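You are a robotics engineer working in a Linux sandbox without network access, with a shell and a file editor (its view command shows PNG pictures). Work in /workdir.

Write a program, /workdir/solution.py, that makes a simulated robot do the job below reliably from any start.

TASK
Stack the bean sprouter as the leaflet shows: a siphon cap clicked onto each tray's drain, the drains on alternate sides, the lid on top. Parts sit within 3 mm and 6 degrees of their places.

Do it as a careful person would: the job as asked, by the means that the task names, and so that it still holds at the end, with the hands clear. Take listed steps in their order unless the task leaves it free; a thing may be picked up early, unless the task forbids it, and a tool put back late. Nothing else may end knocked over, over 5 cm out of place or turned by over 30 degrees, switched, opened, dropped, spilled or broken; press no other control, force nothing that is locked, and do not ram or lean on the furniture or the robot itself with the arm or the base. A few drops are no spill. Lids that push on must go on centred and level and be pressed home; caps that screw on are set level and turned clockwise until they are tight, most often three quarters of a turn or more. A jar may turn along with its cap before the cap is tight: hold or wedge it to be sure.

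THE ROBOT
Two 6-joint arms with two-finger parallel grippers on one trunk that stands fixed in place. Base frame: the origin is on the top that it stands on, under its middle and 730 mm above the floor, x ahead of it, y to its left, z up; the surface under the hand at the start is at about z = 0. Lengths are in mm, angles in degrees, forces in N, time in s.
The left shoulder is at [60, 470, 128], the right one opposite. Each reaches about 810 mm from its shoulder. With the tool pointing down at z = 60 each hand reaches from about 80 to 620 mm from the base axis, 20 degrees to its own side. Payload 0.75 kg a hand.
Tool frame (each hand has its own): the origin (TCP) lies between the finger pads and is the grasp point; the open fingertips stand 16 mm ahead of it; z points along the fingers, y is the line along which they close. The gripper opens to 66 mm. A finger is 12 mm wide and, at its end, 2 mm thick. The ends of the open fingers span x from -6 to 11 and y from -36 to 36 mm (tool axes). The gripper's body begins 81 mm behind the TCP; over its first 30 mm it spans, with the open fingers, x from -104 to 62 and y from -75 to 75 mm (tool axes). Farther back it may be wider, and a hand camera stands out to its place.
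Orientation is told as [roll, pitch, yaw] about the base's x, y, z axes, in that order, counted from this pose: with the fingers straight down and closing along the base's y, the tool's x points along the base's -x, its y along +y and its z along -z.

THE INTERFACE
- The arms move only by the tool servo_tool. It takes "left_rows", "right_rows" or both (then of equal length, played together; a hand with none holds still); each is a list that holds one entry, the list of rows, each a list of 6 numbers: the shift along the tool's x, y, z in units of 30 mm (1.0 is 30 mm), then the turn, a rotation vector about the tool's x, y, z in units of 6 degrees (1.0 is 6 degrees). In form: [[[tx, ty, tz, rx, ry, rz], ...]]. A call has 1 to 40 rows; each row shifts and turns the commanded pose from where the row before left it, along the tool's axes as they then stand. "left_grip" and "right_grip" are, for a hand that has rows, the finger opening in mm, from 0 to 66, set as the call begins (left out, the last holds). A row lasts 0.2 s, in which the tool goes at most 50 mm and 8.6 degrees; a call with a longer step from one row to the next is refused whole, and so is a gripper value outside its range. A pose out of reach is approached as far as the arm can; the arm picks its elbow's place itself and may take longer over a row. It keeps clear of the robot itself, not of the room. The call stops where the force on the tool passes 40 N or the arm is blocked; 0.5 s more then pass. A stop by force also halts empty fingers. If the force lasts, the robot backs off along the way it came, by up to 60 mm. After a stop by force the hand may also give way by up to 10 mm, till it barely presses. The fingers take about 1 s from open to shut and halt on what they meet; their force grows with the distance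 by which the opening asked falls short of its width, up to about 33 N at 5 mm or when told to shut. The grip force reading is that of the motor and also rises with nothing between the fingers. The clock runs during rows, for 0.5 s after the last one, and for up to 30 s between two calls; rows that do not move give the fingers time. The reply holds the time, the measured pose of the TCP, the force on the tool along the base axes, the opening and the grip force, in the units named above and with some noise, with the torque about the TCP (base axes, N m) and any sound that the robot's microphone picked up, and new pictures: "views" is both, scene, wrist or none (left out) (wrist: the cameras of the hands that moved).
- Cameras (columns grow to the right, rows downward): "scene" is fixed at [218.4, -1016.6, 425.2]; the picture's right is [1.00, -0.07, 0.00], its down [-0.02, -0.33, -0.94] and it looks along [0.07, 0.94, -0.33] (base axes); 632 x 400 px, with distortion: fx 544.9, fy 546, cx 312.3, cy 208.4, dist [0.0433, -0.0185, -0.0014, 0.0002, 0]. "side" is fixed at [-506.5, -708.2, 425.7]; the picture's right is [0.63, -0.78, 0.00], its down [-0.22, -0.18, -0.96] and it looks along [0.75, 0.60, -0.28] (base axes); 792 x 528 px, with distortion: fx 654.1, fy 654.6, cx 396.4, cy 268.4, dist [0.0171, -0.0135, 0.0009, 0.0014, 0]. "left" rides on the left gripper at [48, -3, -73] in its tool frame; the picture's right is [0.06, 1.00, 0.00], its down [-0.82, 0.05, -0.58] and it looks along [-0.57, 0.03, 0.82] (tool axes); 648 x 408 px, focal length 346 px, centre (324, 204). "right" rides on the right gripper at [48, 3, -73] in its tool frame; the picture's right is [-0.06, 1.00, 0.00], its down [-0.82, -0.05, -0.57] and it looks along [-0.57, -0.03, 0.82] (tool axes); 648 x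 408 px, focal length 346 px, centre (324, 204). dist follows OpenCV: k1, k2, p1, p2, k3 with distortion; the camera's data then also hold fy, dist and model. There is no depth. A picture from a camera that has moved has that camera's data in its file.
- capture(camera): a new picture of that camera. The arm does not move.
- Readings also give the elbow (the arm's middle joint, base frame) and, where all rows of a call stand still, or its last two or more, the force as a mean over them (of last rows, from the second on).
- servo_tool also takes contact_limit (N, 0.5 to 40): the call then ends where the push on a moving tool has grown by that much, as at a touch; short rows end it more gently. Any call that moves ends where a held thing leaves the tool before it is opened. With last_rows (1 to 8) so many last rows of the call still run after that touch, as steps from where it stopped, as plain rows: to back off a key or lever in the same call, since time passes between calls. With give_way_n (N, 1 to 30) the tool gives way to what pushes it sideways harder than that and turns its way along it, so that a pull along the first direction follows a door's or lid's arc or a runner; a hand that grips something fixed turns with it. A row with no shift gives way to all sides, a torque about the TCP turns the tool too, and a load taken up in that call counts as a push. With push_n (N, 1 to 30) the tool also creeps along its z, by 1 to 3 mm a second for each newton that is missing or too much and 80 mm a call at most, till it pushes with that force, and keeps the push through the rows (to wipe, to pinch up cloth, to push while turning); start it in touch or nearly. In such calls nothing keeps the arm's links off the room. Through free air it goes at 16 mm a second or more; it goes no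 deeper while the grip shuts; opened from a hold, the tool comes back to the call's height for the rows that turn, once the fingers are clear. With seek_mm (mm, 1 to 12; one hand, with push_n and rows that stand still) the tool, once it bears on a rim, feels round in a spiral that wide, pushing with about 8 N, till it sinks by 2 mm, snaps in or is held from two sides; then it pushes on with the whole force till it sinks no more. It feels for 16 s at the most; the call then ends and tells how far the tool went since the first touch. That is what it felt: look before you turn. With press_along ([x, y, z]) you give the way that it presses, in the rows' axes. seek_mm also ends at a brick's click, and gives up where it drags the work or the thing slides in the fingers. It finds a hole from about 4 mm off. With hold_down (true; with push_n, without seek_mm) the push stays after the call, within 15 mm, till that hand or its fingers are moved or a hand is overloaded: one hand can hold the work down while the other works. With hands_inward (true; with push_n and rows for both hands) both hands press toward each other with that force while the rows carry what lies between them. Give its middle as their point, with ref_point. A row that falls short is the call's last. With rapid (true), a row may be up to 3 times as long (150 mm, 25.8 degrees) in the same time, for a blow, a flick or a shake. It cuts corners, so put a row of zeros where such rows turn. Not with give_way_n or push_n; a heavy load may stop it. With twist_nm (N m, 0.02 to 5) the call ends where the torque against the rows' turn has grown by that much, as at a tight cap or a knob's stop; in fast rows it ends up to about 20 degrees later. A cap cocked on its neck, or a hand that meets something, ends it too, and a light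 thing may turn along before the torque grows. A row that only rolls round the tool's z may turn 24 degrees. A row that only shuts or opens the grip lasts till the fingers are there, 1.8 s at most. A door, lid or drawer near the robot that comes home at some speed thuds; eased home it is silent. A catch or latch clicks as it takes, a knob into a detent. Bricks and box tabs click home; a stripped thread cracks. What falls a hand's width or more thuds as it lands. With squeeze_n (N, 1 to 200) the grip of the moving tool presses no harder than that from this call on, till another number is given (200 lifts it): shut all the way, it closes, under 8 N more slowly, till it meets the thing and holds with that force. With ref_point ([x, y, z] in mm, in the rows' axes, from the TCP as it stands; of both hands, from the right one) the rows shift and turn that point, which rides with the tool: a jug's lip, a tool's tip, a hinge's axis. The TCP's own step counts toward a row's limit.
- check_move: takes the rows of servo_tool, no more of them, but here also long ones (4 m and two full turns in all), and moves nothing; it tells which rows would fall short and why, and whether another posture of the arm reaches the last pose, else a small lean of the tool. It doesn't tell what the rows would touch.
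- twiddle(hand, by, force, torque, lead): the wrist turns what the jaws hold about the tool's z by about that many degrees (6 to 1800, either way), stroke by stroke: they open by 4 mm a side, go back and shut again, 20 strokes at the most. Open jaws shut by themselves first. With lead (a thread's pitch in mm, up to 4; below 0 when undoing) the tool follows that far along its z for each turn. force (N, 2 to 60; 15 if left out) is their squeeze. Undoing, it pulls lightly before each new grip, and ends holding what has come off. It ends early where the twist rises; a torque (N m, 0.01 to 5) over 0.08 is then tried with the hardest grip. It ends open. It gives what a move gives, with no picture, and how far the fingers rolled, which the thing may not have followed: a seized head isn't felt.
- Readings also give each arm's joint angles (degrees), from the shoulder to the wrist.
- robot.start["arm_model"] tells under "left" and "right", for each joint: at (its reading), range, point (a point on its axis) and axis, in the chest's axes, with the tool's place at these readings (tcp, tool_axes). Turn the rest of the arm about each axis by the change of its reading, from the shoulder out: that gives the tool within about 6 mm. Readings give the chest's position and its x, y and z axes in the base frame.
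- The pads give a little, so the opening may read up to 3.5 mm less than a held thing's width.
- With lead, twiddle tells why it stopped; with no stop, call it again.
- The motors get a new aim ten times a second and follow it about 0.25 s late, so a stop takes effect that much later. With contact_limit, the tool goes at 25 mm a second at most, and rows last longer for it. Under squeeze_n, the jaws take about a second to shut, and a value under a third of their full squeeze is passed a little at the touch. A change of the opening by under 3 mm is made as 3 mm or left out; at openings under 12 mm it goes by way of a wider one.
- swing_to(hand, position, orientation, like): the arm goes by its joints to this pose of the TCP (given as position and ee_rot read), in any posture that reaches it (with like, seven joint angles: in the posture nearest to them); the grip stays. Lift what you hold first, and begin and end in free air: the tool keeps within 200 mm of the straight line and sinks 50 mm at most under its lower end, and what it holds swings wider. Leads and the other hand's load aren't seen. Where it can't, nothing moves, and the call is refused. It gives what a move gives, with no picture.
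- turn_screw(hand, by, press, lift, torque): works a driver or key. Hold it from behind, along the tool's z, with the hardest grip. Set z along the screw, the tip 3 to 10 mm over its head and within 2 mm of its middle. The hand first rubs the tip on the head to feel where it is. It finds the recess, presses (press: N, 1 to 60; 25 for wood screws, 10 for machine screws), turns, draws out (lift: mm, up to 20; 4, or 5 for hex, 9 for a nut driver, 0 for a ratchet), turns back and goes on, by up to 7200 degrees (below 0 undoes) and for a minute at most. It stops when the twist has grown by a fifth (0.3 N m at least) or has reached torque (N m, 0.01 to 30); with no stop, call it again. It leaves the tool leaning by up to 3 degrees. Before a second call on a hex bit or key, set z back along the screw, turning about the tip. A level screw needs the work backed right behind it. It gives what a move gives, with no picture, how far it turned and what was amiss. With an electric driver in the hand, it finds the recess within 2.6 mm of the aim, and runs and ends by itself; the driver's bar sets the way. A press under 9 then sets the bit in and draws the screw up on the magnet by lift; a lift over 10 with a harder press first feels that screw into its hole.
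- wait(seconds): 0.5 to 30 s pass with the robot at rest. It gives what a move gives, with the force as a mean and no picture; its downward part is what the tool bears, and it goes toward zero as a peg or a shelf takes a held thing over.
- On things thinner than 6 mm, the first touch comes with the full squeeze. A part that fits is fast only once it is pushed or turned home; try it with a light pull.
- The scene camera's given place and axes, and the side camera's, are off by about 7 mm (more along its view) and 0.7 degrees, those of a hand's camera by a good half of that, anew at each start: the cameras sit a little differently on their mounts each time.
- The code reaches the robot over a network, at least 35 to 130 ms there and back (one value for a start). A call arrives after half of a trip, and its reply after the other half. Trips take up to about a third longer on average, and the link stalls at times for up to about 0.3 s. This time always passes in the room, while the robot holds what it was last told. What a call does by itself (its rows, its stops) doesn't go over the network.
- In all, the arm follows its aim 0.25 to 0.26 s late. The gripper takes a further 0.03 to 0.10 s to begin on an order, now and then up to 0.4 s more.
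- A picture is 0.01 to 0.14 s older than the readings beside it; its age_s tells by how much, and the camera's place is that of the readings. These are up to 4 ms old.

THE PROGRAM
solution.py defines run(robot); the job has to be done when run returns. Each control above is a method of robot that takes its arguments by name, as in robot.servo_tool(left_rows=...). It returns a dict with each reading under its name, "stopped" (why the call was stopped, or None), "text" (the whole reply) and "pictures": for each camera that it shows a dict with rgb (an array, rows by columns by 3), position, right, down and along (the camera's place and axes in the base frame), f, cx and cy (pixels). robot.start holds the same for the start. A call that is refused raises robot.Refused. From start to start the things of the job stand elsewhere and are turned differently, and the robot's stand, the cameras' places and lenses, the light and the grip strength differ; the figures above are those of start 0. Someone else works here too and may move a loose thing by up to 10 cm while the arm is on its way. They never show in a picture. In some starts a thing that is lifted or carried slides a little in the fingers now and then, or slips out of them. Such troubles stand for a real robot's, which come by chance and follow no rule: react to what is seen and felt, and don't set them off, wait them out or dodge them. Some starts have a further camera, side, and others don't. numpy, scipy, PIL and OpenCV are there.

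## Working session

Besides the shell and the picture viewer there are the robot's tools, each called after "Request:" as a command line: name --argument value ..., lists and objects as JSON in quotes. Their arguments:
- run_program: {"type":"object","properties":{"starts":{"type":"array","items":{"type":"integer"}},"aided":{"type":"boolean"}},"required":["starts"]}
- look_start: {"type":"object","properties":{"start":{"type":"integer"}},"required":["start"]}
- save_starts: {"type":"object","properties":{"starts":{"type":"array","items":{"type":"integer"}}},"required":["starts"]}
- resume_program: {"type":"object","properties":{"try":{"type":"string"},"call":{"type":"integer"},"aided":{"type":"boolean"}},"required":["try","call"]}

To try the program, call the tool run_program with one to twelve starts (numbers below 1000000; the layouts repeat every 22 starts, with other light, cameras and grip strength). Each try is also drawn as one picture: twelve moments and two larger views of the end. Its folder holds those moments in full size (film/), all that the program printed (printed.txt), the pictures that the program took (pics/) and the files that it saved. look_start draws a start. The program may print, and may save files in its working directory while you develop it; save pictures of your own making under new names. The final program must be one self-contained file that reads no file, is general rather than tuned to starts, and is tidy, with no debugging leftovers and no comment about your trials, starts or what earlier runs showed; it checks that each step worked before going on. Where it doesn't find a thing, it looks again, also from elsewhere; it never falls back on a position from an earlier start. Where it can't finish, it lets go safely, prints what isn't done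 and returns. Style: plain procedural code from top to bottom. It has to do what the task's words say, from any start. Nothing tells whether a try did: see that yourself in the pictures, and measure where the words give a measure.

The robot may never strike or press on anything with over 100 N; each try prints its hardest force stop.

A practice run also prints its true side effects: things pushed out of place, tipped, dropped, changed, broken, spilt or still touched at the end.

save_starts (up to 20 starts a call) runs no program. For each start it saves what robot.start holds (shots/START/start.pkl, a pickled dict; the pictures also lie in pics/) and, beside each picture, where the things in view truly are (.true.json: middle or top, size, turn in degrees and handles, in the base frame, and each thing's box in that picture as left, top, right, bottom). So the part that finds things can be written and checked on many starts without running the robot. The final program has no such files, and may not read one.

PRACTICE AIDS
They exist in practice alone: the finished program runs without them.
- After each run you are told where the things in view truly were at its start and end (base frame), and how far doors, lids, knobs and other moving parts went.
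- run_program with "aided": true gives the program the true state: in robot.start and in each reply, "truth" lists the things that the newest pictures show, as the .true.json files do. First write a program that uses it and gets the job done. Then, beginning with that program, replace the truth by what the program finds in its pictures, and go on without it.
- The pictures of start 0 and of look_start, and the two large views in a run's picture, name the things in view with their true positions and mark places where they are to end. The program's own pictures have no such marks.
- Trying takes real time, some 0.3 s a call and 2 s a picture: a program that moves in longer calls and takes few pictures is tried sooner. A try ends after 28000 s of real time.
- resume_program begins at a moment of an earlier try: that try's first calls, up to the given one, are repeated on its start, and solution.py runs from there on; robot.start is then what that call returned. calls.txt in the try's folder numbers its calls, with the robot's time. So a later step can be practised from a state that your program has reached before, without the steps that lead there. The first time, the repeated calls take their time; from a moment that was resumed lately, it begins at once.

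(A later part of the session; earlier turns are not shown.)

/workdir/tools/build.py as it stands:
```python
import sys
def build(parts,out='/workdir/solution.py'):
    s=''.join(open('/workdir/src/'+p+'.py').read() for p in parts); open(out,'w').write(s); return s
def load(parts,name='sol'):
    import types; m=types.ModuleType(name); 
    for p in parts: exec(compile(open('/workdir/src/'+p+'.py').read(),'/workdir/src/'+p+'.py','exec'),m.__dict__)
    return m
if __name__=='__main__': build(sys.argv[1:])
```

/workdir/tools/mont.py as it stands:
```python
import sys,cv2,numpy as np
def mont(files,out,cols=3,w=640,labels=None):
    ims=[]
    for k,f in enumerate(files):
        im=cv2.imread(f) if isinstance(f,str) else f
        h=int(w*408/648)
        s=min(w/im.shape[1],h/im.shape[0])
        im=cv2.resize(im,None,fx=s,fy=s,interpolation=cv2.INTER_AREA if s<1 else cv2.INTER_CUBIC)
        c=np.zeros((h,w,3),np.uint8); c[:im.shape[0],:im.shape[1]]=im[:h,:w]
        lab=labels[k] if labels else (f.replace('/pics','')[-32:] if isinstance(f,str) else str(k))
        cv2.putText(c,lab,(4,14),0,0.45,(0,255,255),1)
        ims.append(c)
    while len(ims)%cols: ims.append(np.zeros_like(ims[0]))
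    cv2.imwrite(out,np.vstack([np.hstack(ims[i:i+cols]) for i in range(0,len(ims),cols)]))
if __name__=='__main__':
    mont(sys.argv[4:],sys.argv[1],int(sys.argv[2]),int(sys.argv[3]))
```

```bash
cd /workdir; sed -n 1,380p src/p6_steps.py
```

```text
# ---------------------------------------------------------------- looking for things

SURVEY = [(380, -390, -20, 15, 360), (370, -420, -90, 20, 350), (190, -390, -120, 25, 340), (260, -200, -90, 20, 330),
          (400, -120, 10, 15, 330), (300, -30, 20, 30, 360), (330, -180, 45, 25, 360), (230, 0, 90, 30, 350),
          (240, -10, 150, 25, 330), (160, -160, 180, 20, 340), (310, -370, 130, 10, 330)]


def views_from(hand, poses):
    """Pictures from those of the poses to which there is a free way."""
    views = []
    for pose in poses:
        if find_way(hand, pose):
            go(hand, pose)
            views.append(look(hand))
    go(hand, park(hand))
    return views


def sweep(hand, turned=0):
    """Pictures of this hand's half of the table."""
    side = SIDE[hand]
    return views_from(hand, [view_pose(hand, (x, y * side, 20), bearing * side + turned, slant, distance)
                             for x, y, bearing, slant, distance in SURVEY])


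def views_round(hand, place):
    """Pictures of a place from three sides."""
    poses = [pose for pose, _, _ in viewpoints(hand, place, (15, 30), 340, obstacles(hand), 12)]
    chosen = sorted(poses, key=lambda pose: travel(hand, pose))[:1]
    while 0 < len(chosen) < 3:
        chosen.append(max(poses, key=lambda pose: min(np.linalg.norm(pose - other) for other in chosen)))
    return views_from(hand, chosen)


def look_at(hand, target, slants, distance, cost=lambda sight: 0):
    """A picture of the target from the viewpoint that is best for the cost, a free sight and the way to it."""
    boxes, options = obstacles(hand), []
    for pose, _, _ in viewpoints(hand, target, slants, distance, boxes):
        sight = unit(carry(pose, MOUNT[hand][:3, 3]) - target)
        blocked = max(0, 11 - distances(target + np.arange(27, distance, 4)[:, None] * sight, boxes).min())
        options.append((cost(sight) + 100 * blocked + travel(hand, pose) + whim(40), pose))
    if not options:
        raise Retry('the %s hand has no room to look' % hand)
    go(hand, min(options, key=lambda option: option[0])[1])
    return look(hand)


def nearer_hand(place):
    return 'left' if place[1] > 0 else 'right'


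def loose_caps():
    return [name for name in CAPS if name in where]


def tidy(pose):
    """A cap's pose with a small lean taken for a fault of the eye."""
    axis = pose[:3, 2]
    return cap_frame(pose[:3, 3], posture(pose) * UP if posture(pose) else unit(axis * [1, 1, abs(axis[2]) > .17]))


def note_caps(views):
    """Notes the caps in the views that are not known yet. True if all are known then."""
    tray = stack[-1]
    if tray in TRAYS and tray not in capped:
        offsets = [cap_offset(view, where[tray]) for view in views if in_picture(view, carry(where[tray], DRAIN))]
        offsets = [offset for offset in offsets if offset is not None]
        if offsets and np.linalg.norm(np.median(offsets, 0)) < 6:
            capped.append(tray)
    for place in red_places(views):
        names = [name for name in CAPS if name not in where]
        known = [where[name][:3, 3] for name in loose_caps()] + [carry(where[name], DRAIN) for name in capped]
        if len(known) < 3 and all(np.linalg.norm((place - other)[:2]) > 15 for other in known):
            found = fit_cap(views, place)
            if found and all(np.linalg.norm(found[0][:3, 3] - other) > 15 for other in known):
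                where[names[0]] = tidy(found[0])
    return len(loose_caps()) + len(capped) >= 3


def move_stack(pose):
    """Notes a new place for the stack, from the pose of its top part."""
    change = level(pose, 0) @ inverse(level(where[stack[-1]], 0))
    for name in stack:
        where[name] = change @ where[name]


def note_box(views, name):
    """Notes a tray's, the dish's or the lid's new pose, on the table or on the stack. True if the views show it."""
    old = where[name]
    area = (np.linalg.norm(GRID[..., :2] - old[:2, 3], axis=2) < 260).astype(np.float32)
    for other in ('dish', 'lid'):
        area = blank_out(area, where[other], 75, 55) if name in ('dish', 'lid') and other != name else area
    heights = [old[2, 3]] if name in stack else [0, 15, where[stack[-1]][2, 3] + TOP[stack[-1]]]
    score, _, fits = max((find_box(views, name, area, (20, 20, 8, 8, 8, 10), z) for z in heights), key=lambda f: f[0])
    if not fits:
        return False
    pose = facing(max(fits, key=merit)['pose'], old)
    if name in TRAYS and name not in capped and sprout_side(views, name, pose) < 0:
        pose = pose @ turn(2, 180)
    note('found', name, pose[:3, 3], heading(pose[:3, 0]), lean(pose), score)
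    if name in stack:
        move_stack(pose)
    else:
        where[name] = level(pose, 0) if lean(pose) < 4 and pose[2, 3] < 6 else pose
    return True


def find_again(name):
    """Looks for a lost thing round its last place, then all over the table."""
    place = where[name][:3, 3]
    hand, views = nearer_hand(place - [0, 60 * name.startswith('cap'), 0]), []
    if name.startswith('cap'):
        del where[name]
    for stage in range(3):
        views += views_round(hand, place + 10 * UP) if stage == 0 else sweep(hand if stage == 1 else OTHER[hand])
        if name == 'rack':
            return note_rack(views, np.linalg.norm(GRID - place, axis=2) < 200)
        if note_box(views, name) if name in TOP else note_caps(views):
            return None
    if name in TOP and name not in stack:
        raise GiveUp('the %s is nowhere to be seen' % name)
    return None


def miss(name):
    """Gives the present step up, as a thing is not where it should be."""
    lost.append(name)
    raise Retry('%s is not where it was' % name)


def expect_nothing_moved():
    if lost:
        raise Retry('%s has moved' % lost[0])


def survey(_):
    views = []
    for turned in (0, 15):
        views += sweep('left', turned) + sweep('right', turned)
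        where.clear()
        make_sense_of(views)
        missing = [name for name in TOP if name not in where]
        if not missing and note_caps(views):
            break
    lost.clear()
    if missing:
        raise GiveUp('not found: ' + ', '.join(missing))


# ---------------------------------------------------------------- taking and letting go

def holds(hand):
    size = arm[hand]['size']
    return max(size - 4, .6) < opening(hand) < size + 2.5


def take(hand, name, grasp, width, size, pose):
    """Goes down from just above the grasp, shuts the fingers and lifts; pose is the thing's."""
    check(hand, settle(hand, raised(grasp, 22), 1.5, 3))
    slide(hand, raised(grasp, 2), width)
    check(hand, settle(hand, grasp, 1.2, 3))
    set_grip(hand, 0)
    arm[hand].update(size=size, width=width)
    note('grip', name, opening(hand), to_steps(inverse(grasp) @ tool(hand))[:3])
    if not holds(hand):
        miss(name)
    where[name] = pose
    arm[hand].update(load=name, held=inverse(tool(hand)) @ pose)
    slide(hand, raised(tool(hand), 25))


def let_go(hand, width, height=40):
    where[arm[hand]['load']] = tool(hand) @ arm[hand]['held']
    arm[hand]['load'] = None
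    set_grip(hand, width)
    slide(hand, raised(tool(hand), height))


def put_down(hand, goal):
    """Sets the load down from just above its goal."""
    name, pose = arm[hand]['load'], goal @ inverse(arm[hand]['held'])
    slide(hand, over(hand, pose, 8))
    lower(hand, pose[2, 3] - 1)
    ease_off(hand)
    let_go(hand, min(arm[hand]['width'], opening(hand) + 18), 35)
    where[name] = shift(*where[name][:2, 3] - goal[:2, 3], 0) @ goal


def drop_off(hand):
    """Lowers the load onto whatever is below it and lets go."""
    name, boxes = arm[hand]['load'], obstacles(hand)
    points, depth = carry(tool(hand), np.vstack([load_points(hand), hand_points(opening(hand))])), 0
    while min(distances(points - depth * UP, boxes).min(), points[:, 2].min() - depth) > 1:
        depth += 1
    follow(hand, line(hand, tool(hand), raised(tool(hand), -depth)), 8.)
    lost.append(name)
    let_go(hand, min(opening(hand) + 18, 66))


def clear_hand(hand):
    """Puts back what the hand holds, or notes it as lost where it fell, and parks the hand."""
    state, name = arm[hand], arm[hand]['load']
    if name:
        set_grip(hand, 0)
        spins = range(0, 360, 30) if name.startswith('cap') else [0]
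        goals = (shift(*where[name][:3, 3]) @ turn(2, spin) @ shift(*-where[name][:3, 3]) @ where[name] for spin in spins)
        goal = next((goal for goal in goals if find_way(hand, raised(goal, 30) @ inverse(state['held']))), None)
        if not holds(hand):
            where[name], state['load'] = level(tool(hand) @ state['held'], 0), None
            lost.append(name)
        elif goal is None:
            drop_off(hand)
        else:
            go(hand, raised(goal, 30) @ inverse(state['held']), 20.)
            put_down(hand, goal)
    if np.linalg.norm(tool(hand)[:3, 3] - park(hand)[:3, 3]) > 25:
        if state['grip'] == 0 and opening(hand) > .6:
            set_grip(hand, min(opening(hand) + 14, 66))
        go(hand, park(hand))
    if state['grip'] < 66:
        set_grip(hand, 66)


# ---------------------------------------------------------------- trays and lid

SEATED = 4.3


def seats_of(name):
    """A tray's drain has to be on the other side than the one below. The first goes the way round that suits all."""
    pose = seat(name, where[BELOW[name]])
    if name != 'green':
        return [pose @ turn(2, 180)] + [pose] * (name == 'lid')

    def ease(first):
        layers = [raised(first, 40 * k) @ turn(2, 180 * k) for k in range(3)]
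        scores = [plan_carry(nearer_hand(where[tray][:3, 3]), tray, [layers[k]], dict(zip(TRAYS[:k], layers)))[0]
                  for k, tray in enumerate(TRAYS)]
        drain = carry(layers[2], DRAIN)
        press = max((score for score, _, _ in ways_to_press(drain)), default=-60)
        stretch = np.linalg.norm(drain[:2] - [60, -470])
        return sum(scores) + 2 * min(scores) + 3 * press - max(0, stretch - 480) / 3

    return [max((pose, pose @ turn(2, 180)), key=ease)]


def plan_box(name):
    """Looks at a tray or the lid. Gives the hand, the grasp and the seat for it."""
    seats, hand = seats_of(name), nearer_hand(where[name][:3, 3])
    hand = max(HANDS, key=lambda other: plan_carry(other, name, seats)[0] + 8 * (other == hand))
    view = look_at(hand, where[name][:3, 3] + 20 * UP, (15, 30), 310)
    fit = fit_outline(view, name, where[name], (15, 15, .3 if where[name][2, 3] < 3 else 2, .5, .5, 8), (45, 24, 12, 6))
    if not fit or fit['match'] < .5:
        miss(name)
    note('look', name, to_steps(inverse(where[name]) @ fit['pose']), round(fit['match'], 2), round(fit['whole'], 2), '%.1f' % sprout_side([view], name, fit['pose']))
    where[name] = fit['pose']
    if name in TRAYS and sprout_side([view], name, fit['pose']) < -.5:
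        where[name] = where[name] @ turn(2, 180)
    expect_nothing_moved()
    score, grasp, goal = plan_carry(hand, name, seats)
    if grasp is None:
        raise Retry('no grasp takes the %s to its seat' % name)
    note('plan', hand, '%.0f' % score, (grasp @ PAD)[:3, 3], '%.0f' % lean(grasp @ DOWN))
    return hand, grasp, goal


def take_box(hand, name, grasp):
    go(hand, raised(where[name] @ grasp, 45))
    fit = fit_outline(look(hand), name, where[name], (8, 8, 2, 1, 1, 4), (20, 10, 6))
    note('above', fit and (to_steps(inverse(where[name]) @ fit['pose']), round(fit['match'], 2), round(fit['whole'], 2)))
    if not fit or fit['match'] < .4 or np.linalg.norm(fit['pose'][:3, 3] - where[name][:3, 3]) > 9:
        miss(name)
    expect_nothing_moved()
    take(hand, name, where[name] @ grasp, 40 if name == 'lid' else 34, 16 if name == 'lid' else 3, where[name])


def watch_pose(eye, name, holder):
    """Where the idle hand goes to see the other one, whose tool is at the holder's pose, set a part on the stack."""
    lower_pose = where[BELOW[name]]
    target = lower_pose[:3, 3] + 40 * UP
    other_hand = np.vstack([carry(raised(holder, z), hand_points(40)) for z in (0, 45)])

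    def cost(viewpoint):
        pose, bearing, slant = viewpoint
        beside = np.abs(carry(inverse(lower_pose) @ pose, MOUNT[eye][:3, 3])[:2]) - [75, 55]
        grazing = np.clip(np.minimum(beside + 20, 65 - beside), 0, 25).sum()
        room = distances(other_hand, as_boxes(arm_boxes(eye, pose))).min()
        behind = abs(wrap(bearing - heading(holder[:3, 3] - target))) * (name != 'lid')
        return (grazing + behind / 8 + abs(slant - 45) / 2 + max(0, 15 - in_range(solve(eye, pose)))
                + 2 * max(0, 30 - room) + whim(4))

    options = viewpoints(eye, target, (35, 45, 55), 320, obstacles(eye, other_at=holder), 33 if name == 'lid' else 27)
    pose = next((pose for pose, _, _ in sorted(options, key=cost)[:6] if find_way(eye, pose)), None)
    if pose is None:
        raise Retry('the %s hand has no room to watch' % eye)
    return pose


def wiggle(hand, goal, radius):
    """Takes the load round its goal in a spiral that dies away."""
    share = np.linspace(0, 1, 41)[1:]
    sizes = radius * np.minimum(1, np.minimum(4 * share, 2.2 * (1 - share)))
    path = [goal @ shift(size * np.cos(angle), size * np.sin(angle), 0) @ turn(2, .3 * size * np.sin(angle * 5 / 3))
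            for size, angle in zip(sizes, 8 * np.pi * share)]
    check(hand, follow(hand, [solve(hand, pose @ inverse(arm[hand]['held'])) for pose in path], 2.))


def gap(goal, pose):
    """How far the highest corner stands above its seat, or the middle beside it."""
    off = inverse(goal) @ pose
    return max(carry(off, ring(75, 55, 5, 0, 2))[:, 2].max(), np.linalg.norm(off[:2, 3]) - 1)


def fit_part(view, name, guess):
    """The pose of a tray or the lid that may be tilted; None if the picture does not show it near the guess."""
    if name == 'lid':
        fit = fit_lid(view, guess, (6, 6, 6, 3, 3, 3))
    else:
        fit = fit_outline(view, name, guess, (6, 6, 6, 3, 3, 3), (40, 24, 12, 6))
    note('  part', fit and (to_steps(inverse(DEV['goal']) @ fit['pose']), round(fit['match'], 2), 'gap %.1f' % gap(DEV['goal'], fit['pose'])))
    return fit['pose'] if fit and fit['match'] > .4 else None


def watch(hand):
    """The pose of this hand's load as the other hand's camera sees it."""
    state = arm[hand]
    pose = fit_part(look(OTHER[hand]), state['load'], tool(hand) @ state['held'])
    if pose is None or not holds(hand):
        raise Retry('the %s is not seen in the hand' % state['load'])
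    state['held'] = inverse(tool(hand)) @ pose
    return pose


def nest(hand, goal):
    """Lowers the load from just above its goal and works it into its seat."""
    state = arm[hand]
    for within, rounds in ((2, 3), (.9, 12)):
        check(hand, settle(hand, over(hand, raised(goal, FOOT) @ inverse(state['held']), 6), within, rounds, .3))
        watch(hand)
    expect_nothing_moved()
    check(hand, lower(hand, (goal @ inverse(state['held']))[2, 3] - 1))
    for radius, most in ((3, 2.2), (5, SEATED), (6, SEATED)):
        if gap(goal, watch(hand)) < most:
            return
        wiggle(hand, raised(goal, -1), radius)
    if gap(goal, watch(hand)) > SEATED:
        raise Retry('the %s does not go into its seat' % state['load'])


def stack_middle(view, lid):
    """The lid's seat straight above the lowest parts of the stack, at the height at which this camera sees the lid."""
    usual = facing(seat('lid', where['orange']), lid)
    rise = lid[2, 3] - usual[2, 3]
    green, dish = (fit_outline(view, name, raised(where[name], rise), (5, 5, .05, .02, .02, 1), (12, 6))
                   for name in ('green', 'dish'))
    note('  base', [f and (f['pose'][:2, 3], round(f['match'], 2)) for f in (green, dish)], shear())
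    places = [fit['pose'][:3, 3] for fit in (green, dish, dish) if fit] or [lid[:3, 3]]
    return level(shift(*np.mean(places, 0) - usual[:3, 3]) @ usual, lid[2, 3])


def straighten(hand, goal):
    """Each seat has some play. Swaying the lid, just clear of its seat, about the stack's middle lines the trays up."""
    state, eye = arm[hand], OTHER[hand]
    middle = stack_middle(look(eye), goal)
    for _ in range(3):
        set_grip(hand, 0)
        watch(hand)
        for sway in (2.5, -2, 0):
            pose = level(middle, goal[2, 3] + 2) @ shift(sway, sway, 0)
            check(hand, settle(hand, pose @ inverse(state['held']), .7, 6, .4))
        ease_off(hand)
        set_grip(hand, 34)
        view = look(eye)
        lid = fit_part(view, 'lid', middle)
        if lid is None:
            break
        middle = stack_middle(view, lid)
        note('  off', (lid - middle)[:3, 3])
```

```bash
cd /workdir; sed -n 381,700p src/p6_steps.py
```

```text
        if np.linalg.norm((lid - middle)[:2, 3]) < 1.3:
            break
    return level(middle, goal[2, 3])


def covered(name):
    """Whether something lies on this part of the stack."""
    return name in stack and any(where[other][2, 3] > where[name][2, 3] + 20 for other in TOP
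                                 if np.linalg.norm((where[other] - where[name])[:2, 3]) < 70)


def stack_up(name):
    """Sets a tray or the lid on the stack, while the other hand's camera guides it and checks its seat."""
    free_caps()
    hand, grasp, goal = plan_box(name)
    eye, below = OTHER[hand], BELOW[name]
    go(eye, watch_pose(eye, name, goal @ grasp))
    take_box(hand, name, grasp)
    DEV['tag'] = 'ref ' + name
    fit = fit_outline(look(eye), below, where[below], (8, 8, 3, .15, .15, 5))
    DEV['tag'] = 'set ' + name
    if not fit or fit['match'] < (.2 if covered(below) else .4):
        miss(below)
    note('ref', to_steps(inverse(where[below]) @ fit['pose']), round(fit['match'], 2), round(fit['whole'], 2))
    goal = DEV['goal'] = facing(seat(name, fit['pose']), goal)
    move_stack(fit['pose'])
    go(hand, raised(goal, 32) @ inverse(arm[hand]['held']))
    watch(hand)
    nest(hand, goal)
    if name == 'lid':
        goal = straighten(hand, goal)
    let_go(hand, 34 if name == 'lid' else 26)
    DEV['tag'] = 'after ' + name
    pose = fit_part(look(eye), name, where[name])
    DEV['tag'] = ''
    if pose is None or gap(goal, pose) > SEATED:
        miss(name)
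    where[name] = facing(seat(name, where[below]), goal)
    stack.append(name)
    move_stack(pose)
    sounds.clear()


# ---------------------------------------------------------------- caps

def inspect_cap(name):
    """Looks at a cap's end from close by, to be sure of its place and of where its mouth is."""
    pose = where[name]
    view = look_at(nearer_hand(pose[:3, 3] - [0, 60, 0]), pose[:3, 3], (25, 40, 52), 200,
                   lambda sight: -600 * min(abs(sight @ pose[:3, 2]), .8))
    fits = cap_fits([view], pose)
    if not fits:
        miss(name)
    seen, vote = blend(fits, pose, (3, 3, 3, 4, 4, 4)), bore_vote(fits[0])
    note('inspect', name, pose[:3, 3], to_steps(inverse(pose) @ seen), 'vote %.2f' % vote, round(fits[0]['match'], 2))
    where[name] = tidy(cap_frame(seen[:3, 3], seen[:3, 2] * (-1 if vote < 0 else 1)))
    expect_nothing_moved()


def take_cap(hand, name, width, grasp, cap):
    set_grip(hand, width)
    go(hand, raised(grasp, 35))
    fits = cap_fits([look(hand)], cap)
    seen = blend(fits, cap, (3, 3, 3, 5, 5, 5))
    note('above cap', seen[:3, 3] - cap[:3, 3], 'axis %.0f' % lean(inverse(cap) @ seen), fits and ('vote %.2f' % bore_vote(fits[0]), round(fits[0]['match'], 2)))
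    if not fits or lean(inverse(cap) @ seen) > 12 or bore_vote(fits[0]) < -.5:
        miss(name)
    expect_nothing_moved()
    move = shift(*seen[:3, 3] - cap[:3, 3])
    take(hand, name, move @ grasp, width, 23 if abs(grasp[:3, 1] @ cap[:3, 2]) > .7 else 18, move @ cap)


def see_held_cap(hand):
    """A picture from the hand, by which the cap's pose between the fingers is brought up to date."""
    state, view = arm[hand], look(hand)
    if not holds(hand):
        raise Retry('the cap has left the fingers')
    for pivot in (0, 25, -25):
        guess = tool_of(view) @ PAD @ turn(1, pivot) @ inverse(PAD) @ state['held']
        fit = fit_outline(view, 'cap', guess, (3, .5, 3, 1, 8, 1), (24, 12, 6, 4))
        note('  in hand', pivot, fit and (to_steps(inverse(state['held']) @ state['mount'] @ fit['seen']), round(fit['match'], 2), round(fit['whole'], 2)))
        if fit and fit['match'] > .5:
            state['held'] = state['mount'] @ fit['seen']
            break
    return view


def cap_edge(view):
    """The picture row at which the held cap's top ends between the fingers."""
    state = arm[view['hand']]
    middle = project(view, carry(inverse(state['mount']) @ state['held'], CAP_LENGTH / 2 * UP))
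    red = pixels(mask_of(view, 'cap'), middle + np.stack(np.meshgrid(np.arange(-5, 6.), np.arange(60.)), -1))
    return middle[1] + red.mean(1).sum()


def move_cap(hand, name, width, grasp, cap, goal):
    take_cap(hand, name, width, grasp, cap)
    go(hand, raised(goal, 30) @ inverse(arm[hand]['held']), 20.)
    DEV['tag'] = 'put'
    see_held_cap(hand)
    DEV['tag'] = ''
    expect_nothing_moved()
    put_down(hand, goal)
    where[name] = tidy(where[name])


def see_tray(view, tray):
    """Notes the stack's place from a picture of the top tray's drain end, and gives that tray's pose."""
    if arm[view['hand']]['load']:
        hide(view, mask_of(view, 'open'), load_points(view['hand']))
    fit = fit_outline(view, tray, where[tray], (8, 8, 2, .5, .5, 3), (40, 20, 10, 6))
    note('  tray', fit and (to_steps(inverse(where[tray]) @ fit['pose']), round(fit['match'], 2), round(fit['whole'], 2)))
    if not fit or fit['match'] < .4:
        miss(tray)
    offset = hole_offset(view, fit['pose'])
    note('  hole', offset)
    pose = fit['pose'] if offset is None else fit['pose'] @ shift(*offset)
    move_stack(pose)
    return pose


def slip_on(tray):
    """Slips the held cap over the tray's drain and lets go."""
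    state, name, lifted = arm['right'], arm['right']['load'], tool('right')
    mouth, edge, doubted = shift(0, 0, -CAP_LENGTH / 2), None, False
    for aside in ((0, 0), (0, 0), (0, 0), (2, 0), (-2, 0), (0, 2), (0, -2)):
        if edge is None:
            DEV['tag'] = 'lifted'
            edge = cap_edge(see_held_cap('right'))
            room, goal = best_spin(where[tray] @ shift(*DRAIN), state['held'], obstacles('right'))
            note('  spin', '%.0f' % room, '%.0f' % lean(goal @ inverse(state['held']) @ DOWN))
            if room < 2:
                raise Retry('the cap has turned in the fingers')
            go('right', raised(goal, 55) @ inverse(state['held'] @ mouth))
        DEV['tag'] = 'hover ' + tray
        view = look('right')
        DEV['tag'] = 'slip ' + tray
        note('  edge %.1f' % (cap_edge(view) - edge))
        doubted = not doubted and abs(cap_edge(view) - edge) > 4
        if doubted or not holds('right'):
            go('right', lifted)
            edge = None
            continue
        goal[:3, 3] = carry(see_tray(view, tray), DRAIN)
        expect_nothing_moved()
        pose = goal @ shift(*aside, 0) @ inverse(state['held'] @ mouth)
        slide('right', raised(pose, 10))
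        check('right', settle('right', over('right', pose, 6), .8, 16, .25))
        note('  aim', (tool('right') @ state['held'] @ mouth)[:3, 3] - goal[:3, 3], cap_truth(tray))
        stopped = lower('right', pose[2, 3] - 6)
        for _ in range(2):
            if not stopped and tool('right')[2, 3] > pose[2, 3] - 7:
                stopped = bear_down('right', 4)
        note('  low', (tool('right') @ state['held'] @ mouth)[:3, 3] - goal[:3, 3], cap_truth(tray))
        if tool('right')[2, 3] < pose[2, 3] - 5:
            capped.append(tray)
            state['load'] = None
            del where[name]
            set_grip('right', 28)
            return slide('right', raised(tool('right'), 50))
        check('right', stopped)
        slide('right', raised(pose, 55))
    raise Retry('the cap does not go over the drain')


def next_move(name, placed=None):
    """Hand and plan of the move that brings a cap nearer to standing free on its mouth; None if there is none."""
    later = obstacles('right', [name], {'tower': where['dish']}, park('left'))
    for hand in ('right', 'left'):
        boxes = obstacles(hand, [name], placed, park(OTHER[hand]))
        plan = hand == 'right' and plan_standing(name, boxes, later) or plan_laying(hand, name, boxes, later)
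        if plan:
            return hand, plan
    return None


def free_caps():
    """Moves the caps that the grown stack would wall in."""
    for name in loose_caps():
        if not next_move(name, {'tower': where['dish']}) and next_move(name):
            inspect_cap(name)
            move = next_move(name)
            if move:
                clear_hand(OTHER[move[0]])
                move_cap(move[0], name, *move[1])
            for hand in HANDS:
                clear_hand(hand)


def bring_cap(tray):
    """Gets a loose cap to stand on its mouth, takes it from above and slips it over the tray's drain."""
    if not loose_caps():
        note_caps(sweep('right', 15) + sweep('left', 15))

    def ease(name):
        grasps = cap_grasps(name, [0, 20, -20], obstacles('right', [name]))
        in_tray = any(np.linalg.norm((where[name] - where[other])[:2, 3]) < 55 for other in TRAYS)
        return (grasps[0][0] if grasps else -20) + 100 * in_tray + 10 * posture(where[name])

    name = next((name for name in sorted(loose_caps(), key=ease, reverse=True)
                 if plan_fitting(name, tray, obstacles('right', [name])) or next_move(name)), None)
    if name is None:
        raise GiveUp('no loose cap is within reach')
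    inspect_cap(name)
    for _ in range(4):
        plan = plan_fitting(name, tray, obstacles('right', [name], other_at=park('left')))
        move = ('right', plan) if plan else next_move(name)
        if not move:
            break
        clear_hand(OTHER[move[0]])
        if plan:
            take_cap('right', name, *plan)
            return slip_on(tray)
        move_cap(move[0], name, *move[1])
    raise Retry('there is no way to take the cap')


def press_cap(tray):
    """Presses the cap on the drain home with the shut fingertips."""
    expected = carry(where[tray], DRAIN)
    ways = ways_to_press(expected)
    if not ways:
        raise Retry('no hand has room to press the cap')
    _, hand, pose = max(ways, key=lambda way: way[0])
    clear_hand(OTHER[hand])
    go(hand, raised(pose, 45))
    DEV['tag'] = 'press ' + tray
    view = look(hand)
    seen = see_tray(view, tray)
    offset = cap_offset(view, seen)
    note('  on drain', hand, offset, cap_truth(tray))
    if offset is None or np.linalg.norm(offset) > 8:
        capped.remove(tray)
        name = next(name for name in CAPS if name not in where)
        where[name] = shift(*expected)
        miss(name)
    pose = shift(*carry(seen, DRAIN + offset) - expected) @ pose
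    slide(hand, raised(pose, 10), 0)
    check(hand, settle(hand, raised(pose, 6), 1.2, 6, .3))
    stopped = lower(hand, pose[2, 3] - 5)
    for depth in range(8):
        if stopped or 'snap' in ' '.join(sounds):
            break
        stopped = bear_down(hand, 4)
    note('  pressed', depth, (tool(hand) - pose)[:3, 3], set(sounds), reading[hand + '_contact_force'], reading['stopped'], cap_truth(tray))
    slide(hand, raised(pose, 45))
    DEV['tag'] = ''
    if 'snap' not in ' '.join(sounds):
        raise Retry('the cap has not clicked')


def fit_siphon(tray):
    if tray not in capped:
        bring_cap(tray)
    press_cap(tray)


# ---------------------------------------------------------------- the job

def persist(step, name, tries=8):
    """Does a step, and begins it anew, with empty hands and all lost things found, when it goes wrong."""
    setbacks.clear()
    while len(setbacks) < tries:
        try:
            for hand in sorted(HANDS, key=lambda hand: (not find_way(hand, park(hand)), bool(arm[hand]['load']))):
                clear_hand(hand)
            while lost:
                lost.sort(key=lambda other: other in stack)
                if lost[0] in where and not covered(lost[0]):
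                    find_again(lost[0])
                lost[:] = [other for other in lost if other != lost[0]]
            return step(name)
        except (Retry, robot.Refused, np.linalg.LinAlgError, cv2.error) as trouble:
            print('Trying again: %s.' % trouble)
            setbacks.append(trouble)
    raise GiveUp('it went wrong %d times' % tries)


def withdraw(hand):
    """Empties the hand and takes it away, as far as that can be done."""
    for way_out in (clear_hand, drop_off, clear_hand):
        try:
            if way_out is clear_hand or arm[hand]['load']:
                way_out(hand)
        except (Retry, robot.Refused) as trouble:
            print('While letting go: %s.' % trouble)


def run(given):
    global robot
    robot = given
    begin_arms()
    steps = [('find the parts', survey, None)]
    for tray in TRAYS:
        steps += [('stack the %s tray' % tray, stack_up, tray), ('click a cap into the %s tray' % tray, fit_siphon, tray)]
    steps += [('put the lid on', stack_up, 'lid'), ('clear the hands', lambda _: None, None)]
    for done, (_, step, name) in enumerate(steps):
        try:
            note('==', _)
            persist(step, name)
        except GiveUp as reason:
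            for hand in HANDS:
                withdraw(hand)
            print('Giving up: %s. Not done: %s.' % (reason, '; '.join(words for words, _, _ in steps[done:])))
            return
    print('The sprouter is stacked.')
```

```bash
cd /workdir; grep -n "" runs/034_start70/notes.txt | sed -n '55,200p' | cut -c1-200; cat tools/show.py tools/calls.py tools/data.py tools/ov.py
```

```text
55:244 part [-1.9 -0.3 0.8 0.1 0.5 -0.5] 0.9 'gap 1.5'
56:247 part [-1.9 -0.6 0.5 0.2 0.6 -0.5] 0.98 'gap 1.5'
57:247 == click a cap into the yellow tray
58:252 inspect cap1 [ 334. -127.4 6.7] [-2.7 0.7 -0.7 0. -1.8 -0. ] vote 1.80 1.0
59:255 above cap [-0.2 -0.1 1.3] axis 2 'vote 0.14' 0.93
60:262 grip cap1 17.3 [ 0.5 -1.2 -0.6]
61:266 in hand 0 [ 0.7 -1.2 0.5 -0.2 -1.4 0.1] 0.84 0.45
62:276 above cap [-0.6 -1.9 -0. ] axis 2 'vote 1.34' 0.97
63:281 grip cap1 16.7 [0.2 0.6 0.4]
64:285 in hand 0 [-0. -0.6 -2.2 -0.3 -4.3 0. ] 0.77 0.37
65:294 above cap [ 0.2 0.7 -0.1] axis 1 'vote 1.39' 0.91
66:302 grip cap1 17.1 [ 0.6 -0.3 0.7]
67:304 in hand 0 [-0.5 -0.2 -0.2 -0.1 0.2 -0. ] 1.01 0.48
68:304 spin 10 10
69:306 edge 0.0
70:306 tray [0.3 1.4 0.9 0. 0.4 0.3] 0.79 0.44
71:306 hole [-0. -0.1 0. ]
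72:310 aim [-0.3 0.4 7.1] T[0.4 0.3 8.5] t1
73:312 low [-0.8 -1.1 -9. ] T[ 0.4 -0.7 -7.5] t1
74:318 tray [-0.2 -0.9 0.8 -0.2 -0.3 0.3] 0.68 0.46
75:318 hole None
76:318 on drain left [ 2.5 -0.2 0. ] T[ 0.4 0.3 -14.5] t0
77:328 !! snap
78:328 pressed 3 [-1.1 0.8 -5.5] {'' 'snap'} [-1.1 0.6 17.7] None T[ 0.4 -0.7 -15.5] t1
79:329 == stack the orange tray
80:333 look orange [ 0.7 -0.4 -0. -0.2 0.1 -0.2] 0.89 0.89 1.7
81:333 plan right 20 [ 0. -53.5 35. ] 0
82:337 above None
83:337 >> Trying again: orange is not where it was.
84:347 found orange [ 233. -147.3 -0.4] 87.46260150424582 0.96520673089175 1.1960819156259292
85:349 look orange [-0.2 0.7 -0.1 -0.3 0.1 0.2] 0.95 0.86 1.7
86:349 plan right 21 [ 0. -53.5 35. ] 0
87:353 above None
88:353 >> Trying again: orange is not where it was.
89:363 found orange [ 231.6 -147.3 -0.6] 87.76147131425334 0.7607159853870058 1.6772804171978763
90:365 look orange [-0.6 -1.9 -0.2 0.1 -0.2 0. ] 0.85 0.78 1.7
91:365 plan right 20 [ 0. -53.5 35. ] 0
92:368 above None
93:368 >> Trying again: orange is not where it was.
94:378 found orange [ 232.8 -147.6 0.1] 87.51170566830564 0.6444024100794028 0.5925278505442831
95:380 look orange [-0.7 -0. -0.2 -0.4 -0. 0.3] 0.99 0.93 1.8
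96:380 plan right 25 [ 0. -53.5 35. ] 0
97:383 above None
98:383 >> Trying again: orange is not where it was.
99:393 found orange [ 232.9 -147.4 -0.1] 87.5678857557807 0.6350233405532627 1.5322658816558448
100:395 look orange [-0.6 -0.8 -0.3 0.1 -0.3 0.2] 0.9 0.81 1.9
101:395 plan right 23 [ 0. -53.5 35. ] 10
102:398 above [-0.2 2.5 0.3 -0.6 0.1 -0.4] 0.95 0.2
103:406 grip orange 2.5 [-0.1 -0.3 -0.6]
104:408 ref [ 0.7 -0.2 -0.3 -0.1 0.1 0.1] 0.93 0.93
105:410 part [ 4.3 -0.2 23.3 -1. -5.8 -0.2] 0.92 'gap 31.7'
106:414 part [-0. -1.4 11.2 0.7 -0.4 0.5] 0.88 'gap 12.3'
107:416 part [ 0.3 -0.3 13. 0.6 -0.5 0.4] 0.92 'gap 14.2'
108:418 part [ 0.2 0.5 5.2 -0.9 0.2 -0. ] 0.82 'gap 6.3'
109:421 part [-0.3 2.5 3.7 0.7 -0.2 -0.2] 0.87 'gap 4.7'
110:425 part [ 0.5 1.9 6. 1.6 -0.4 -0. ] 0.94 'gap 8.1'
111:430 part [-0.3 1.7 1.6 0.1 0.1 -0.1] 0.77 'gap 1.7'
112:433 part [-0.2 1.3 1.1 0.1 -0.2 0.1] 0.81 'gap 1.5'
113:433 == click a cap into the orange tray
114:438 inspect cap2 [ 149.5 -148.5 8. ] [-1.1 -0.2 0.9 2.3 1.4 0. ] vote 0.90 0.97
115:441 above cap [-0.6 -0.5 -0.1] axis 0 'vote 1.39' 0.99
116:449 grip cap2 17.3 [-1.7 0.4 -0.8]
117:453 in hand 0 [ 0.2 -0.4 -0.8 0.2 1.2 0. ] 0.89 0.52
118:462 above cap [0. 0.7 0.4] axis 0 'vote 1.57' 0.98
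119:468 grip cap2 17.3 [-0.4 0.1 1.4]
120:470 in hand 0 [-0.2 0. -1.5 0.1 0.3 0. ] 0.93 0.48
121:470 spin 10 20
122:473 edge -2.3
123:473 tray [-0.5 -2. 0.2 0.2 -0.8 -0.3] 0.74 0.36
124:473 hole None
125:477 aim [-0.3 0.4 6.5] T[-0.4 1.7 6.5] t1
126:480 low [ -3.1 0.7 -13.8] T[ -0.4 -0.3 -13.5] t3
127:486 tray [-4.2 1.6 1.5 -0.1 -0.1 -0.1] 0.34 0.12
128:486 >> Trying again: orange is not where it was.
129:494 found orange [252.8 33.2 117.8] -26.213009134966132 0.733020961342066 1.5366319627041736
130:496 tray [ 1.8 -0.8 -3.8 0.3 0. -0.1] 0.57 0.16
131:496 hole None
132:496 on drain left [-1.2 0. 0. ] T[ -0.4 -0.3 -14.5] t0
133:502 !! snap
134:502 pressed 3 [ 0.9 0.8 -0.2] {'' 'snap'} [-8.8 16.8 9.1] None T[ -0.4 -0.3 -15.5] t1
135:503 == put the lid on
136:507 look lid [ 0.7 -0.5 0.1 0.2 0.4 0. ] 1.0 1.0 0.6
137:507 >> Trying again: no grasp takes the lid to its seat.
138:510 look lid [-0.1 1.1 -0.1 -0.1 -0.2 0.1] 1.0 0.98 0.1
139:510 >> Trying again: no grasp takes the lid to its seat.
140:513 look lid [-0.4 -0.5 -0.1 -0.1 0. -0. ] 1.0 1.0 0.0
141:513 >> Trying again: no grasp takes the lid to its seat.
142:516 look lid [ 0. -0.4 -0.1 -0.1 0. 0. ] 1.0 1.0 -0.1
143:516 >> Trying again: no grasp takes the lid to its seat.
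144:519 look lid [ 0.1 0.4 0.2 -0.2 0.2 -0.1] 1.0 0.93 0.0
145:519 >> Trying again: no grasp takes the lid to its seat.
146:523 look lid [ 1.2 -0.3 0.2 0.2 -0.3 0. ] 1.0 0.9 -0.5
147:523 >> Trying again: no grasp takes the lid to its seat.
148:527 look lid [-1.3 0.2 -0.2 -0. 0.2 -0.1] 1.0 1.0 -0.1
149:527 >> Trying again: no grasp takes the lid to its seat.
150:530 look lid [-0.5 -0. -0.1 0.3 0.2 -0. ] 1.0 0.9 0.5
151:530 >> Trying again: no grasp takes the lid to its seat.
152:531 >> Giving up: it went wrong 8 times. Not done: put the lid on; clear the hands.
import sys,glob,pickle; sys.path.insert(0,'/workdir/tools')
from data import *
# show.py cols width run:k run:k ...
out=[]; cols,w=int(sys.argv[1]),int(sys.argv[2]); C={}
for a in sys.argv[3:]:
    run,ks=a.split(':')
    if run not in C: C[run]=pickle.load(open(glob.glob('/workdir/runs/%s/log.pkl'%run)[0],'rb'))
    for k in ks.split(','):
        im=list(C[run][int(k)]['r']['pictures'].values())[0]['rgb'][...,::-1].copy(); im=cv2.resize(im,(w,w*408//648),interpolation=cv2.INTER_AREA if w<648 else cv2.INTER_CUBIC); cv2.putText(im,run+':'+k,(5,16),0,.5,(255,255,255),2); cv2.putText(im,run+':'+k,(5,16),0,.5,(0,0,0),1); out.append(im)
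while len(out)%cols: out.append(out[0]*0)
cv2.imwrite('/workdir/tmp/a.png',np.vstack([np.hstack(out[i:i+cols]) for i in range(0,len(out),cols)]))
import sys,glob,pickle; sys.path.insert(0,'/workdir/tools')
from data import *
S=load(['p1_arm']); L=pickle.load(open(glob.glob('/workdir/runs/%s/log.pkl'%sys.argv[1])[0],'rb')); np.set_printoptions(precision=0)
names=sys.argv[4:]
for k in range(int(sys.argv[2]),min(int(sys.argv[3]),len(L))):
    e=L[k]; r=e['r']; t=' '.join('%s%s y%d t%d'%(n,np.array(x['centre']),x['yaw'],x['tilt']) for n in names for x in r.get('truth',[]) if n in x['name'])
    if e['name']=='capture': print(k,'cap',e['args']['camera'],e['tag'],t); continue
    h='left' if 'left_rows' in e['args'] else 'right'; q=np.delete(r[h+'_joint angles'],2)
    print(k,h[0],len(e['args'][h+'_rows'][0]),np.array(r[h+'_position']),q,'cmd',S.solve(h,e['cmd'][h]),'g%.1f'%r[h+'_grip_width'],np.array(r[h+'_contact_force']),t,(r['stopped'] or '')[:60])
import sys,glob,pickle,time; sys.path.insert(0,'/workdir/tools')
import numpy as np, cv2
from build import load
from mont import mont
np.set_printoptions(suppress=True,precision=2,linewidth=170)
cv2.setNumThreads(1)
def logs(st): return pickle.load(open(sorted(glob.glob(f'/workdir/runs/009_start{st}/log.pkl')+glob.glob(f'/workdir/runs/01[01]_start{st}/log.pkl'))[0],'rb'))
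def views_of(S,L,tag):
    V=[]
    for e in L:
        if e['tag']!=tag: continue
        S.reading.update(e['r'])
        for h in e['r']['pictures']:
            if len(e['args'][h+'_rows'][0])==40 and np.abs(e['args'][h+'_rows'][0][-1]).max()>1e-6: continue
            V.append(S.view_of(h,e['r']))
    return V
def true_poses(S,L):
    out={}; k=0; T=[]
    for e in L:
        for t in e['r'].get('truth',[]):
            if not any(u['name']==t['name'] and np.allclose(u['centre'],t['centre'],atol=3) for u in T): T.append(t)
    for t in T:
        for n in ('dish','green','yellow','orange','lid','rack','leaflet'):
            if n in t['name']: out[n]=S.shift(*t['centre'][:2],0)@S.turn(2,t['yaw']+(90 if n=='rack' else 0))
        if 'siphon' in t['name']: out['cap%d'%k]=t; k+=1
    return out
def bgr(S,v): return np.clip(S.image_of(v),0,255).astype(np.uint8)[...,::-1].copy()
ALL=['p1_arm','p2_plan','p3_vision','p4_survey','p4b_caps','p5_move','p6_steps']
def openlog(run): return pickle.load(open(glob.glob('/workdir/runs/%s/log.pkl'%run)[0],'rb'))
def fresh():
    S=load(ALL); S.note=lambda *a:None; S.DEV={}; return S
def at(S,L,k):
    """restore state at call k; gives the view if it is a capture"""
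    e=L[k]; S.where.clear(); S.where.update(e['where']); S.stack[:],S.capped[:],S.lost[:]=e['state']
    for h in S.HANDS: S.arm[h].update(e['arm'][h])
    j=k
    while L[j]['name']=='capture': j-=1
    S.reading.update(L[j]['r'])
    if e['name']=='capture': return S.view_of(e['args']['camera'],e['r'])
def load_(S,e):
    S.where.clear(); S.where.update(e['where']); S.stack[:],S.capped[:],S.lost[:]=e['state']
    for h in S.HANDS: S.arm[h].update(e['arm'][h])
    S.reading.update(e['rd']); return S.view_of(e['args']['camera'],e['r'])
import sys; sys.path.insert(0,'/workdir/tools')
from data import *
def draw(S,v,fit,im=None,col=(0,255,255)):
    if im is None: im=cv2.resize(bgr(S,v),None,fx=2,fy=2,interpolation=cv2.INTER_CUBIC)
    if fit is None: return im
    model=S.outline(fit['name'],fit['pose'][2,3])
    _,pl,_=S.silhouette(v,fit['seen'],model,3)
    for p in pl: cv2.circle(im,tuple(int(x) for x in np.clip(p*2,-9999,9999)),1,(255,0,0),-1)
    for p,m in zip(fit['edges'],fit['miss']): cv2.circle(im,tuple(int(x) for x in p*2),2,col if abs(m)<1 else (0,0,255),-1)
    return im
def save(ims,cols,w=None,name='a'):
    if w: ims=[cv2.resize(i,(w,w*i.shape[0]//i.shape[1]),interpolation=cv2.INTER_AREA) for i in ims]
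    while len(ims)%cols: ims.append(ims[0]*0)
    cv2.imwrite('/workdir/tmp/%s.png'%name,np.vstack([np.hstack(ims[i:i+cols]) for i in range(0,len(ims),cols)]))
```

```bash
cd /workdir; python3 tools/show.py 3 600 034_start70:337,353,398,486,496,507; python3 tools/calls.py 034_start70 503 508 lid dish orange
```

```text
503 l 11 [296.  15. 217.] [ 62.  36.  38.   2. 106.  64.] cmd [-62.  36.  38.  -2. 106. -65.] g0.0 [-13.  24. -12.] lid[ 382. -409.   15.] y125 t0 dish[251.  30.  23.] y-26 t0 orange[250.  31. 142.] y-26 t0 
504 l 26 [268. 468. 248.] [ -2. -28. 113.   2.  96.   0.] cmd [  1. -29. 113.  -2.  96.  -2.] g0.0 [10. -1.  8.] lid[ 382. -409.   15.] y125 t0 dish[251.  30.  23.] y-26 t0 orange[250.  31. 142.] y-26 t0 
505 l 5 [268. 468. 248.] [ -2. -28. 113.   2.  96.   0.] cmd [  1. -29. 113.  -2.  96.  -2.] g66.1 [ 5. -1.  1.] lid[ 382. -409.   15.] y125 t0 dish[251.  30.  23.] y-26 t0 orange[250.  31. 142.] y-26 t0 
506 r 5 [ 292. -436.  223.] [  8. -31. 120.   1.  80.  -9.] cmd [  8. -31. 120.   0.  80.  -8.] g65.9 [8. 2. 6.] lid[ 382. -409.   15.] y125 t0 dish[251.  30.  23.] y-26 t0 orange[250.  31. 142.] y-26 t0 
507 cap right  lid[ 382. -409.   15.] y125 t0 dish[251.  30.  23.] y-26 t0 orange[250.  31. 142.] y-26 t0
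```

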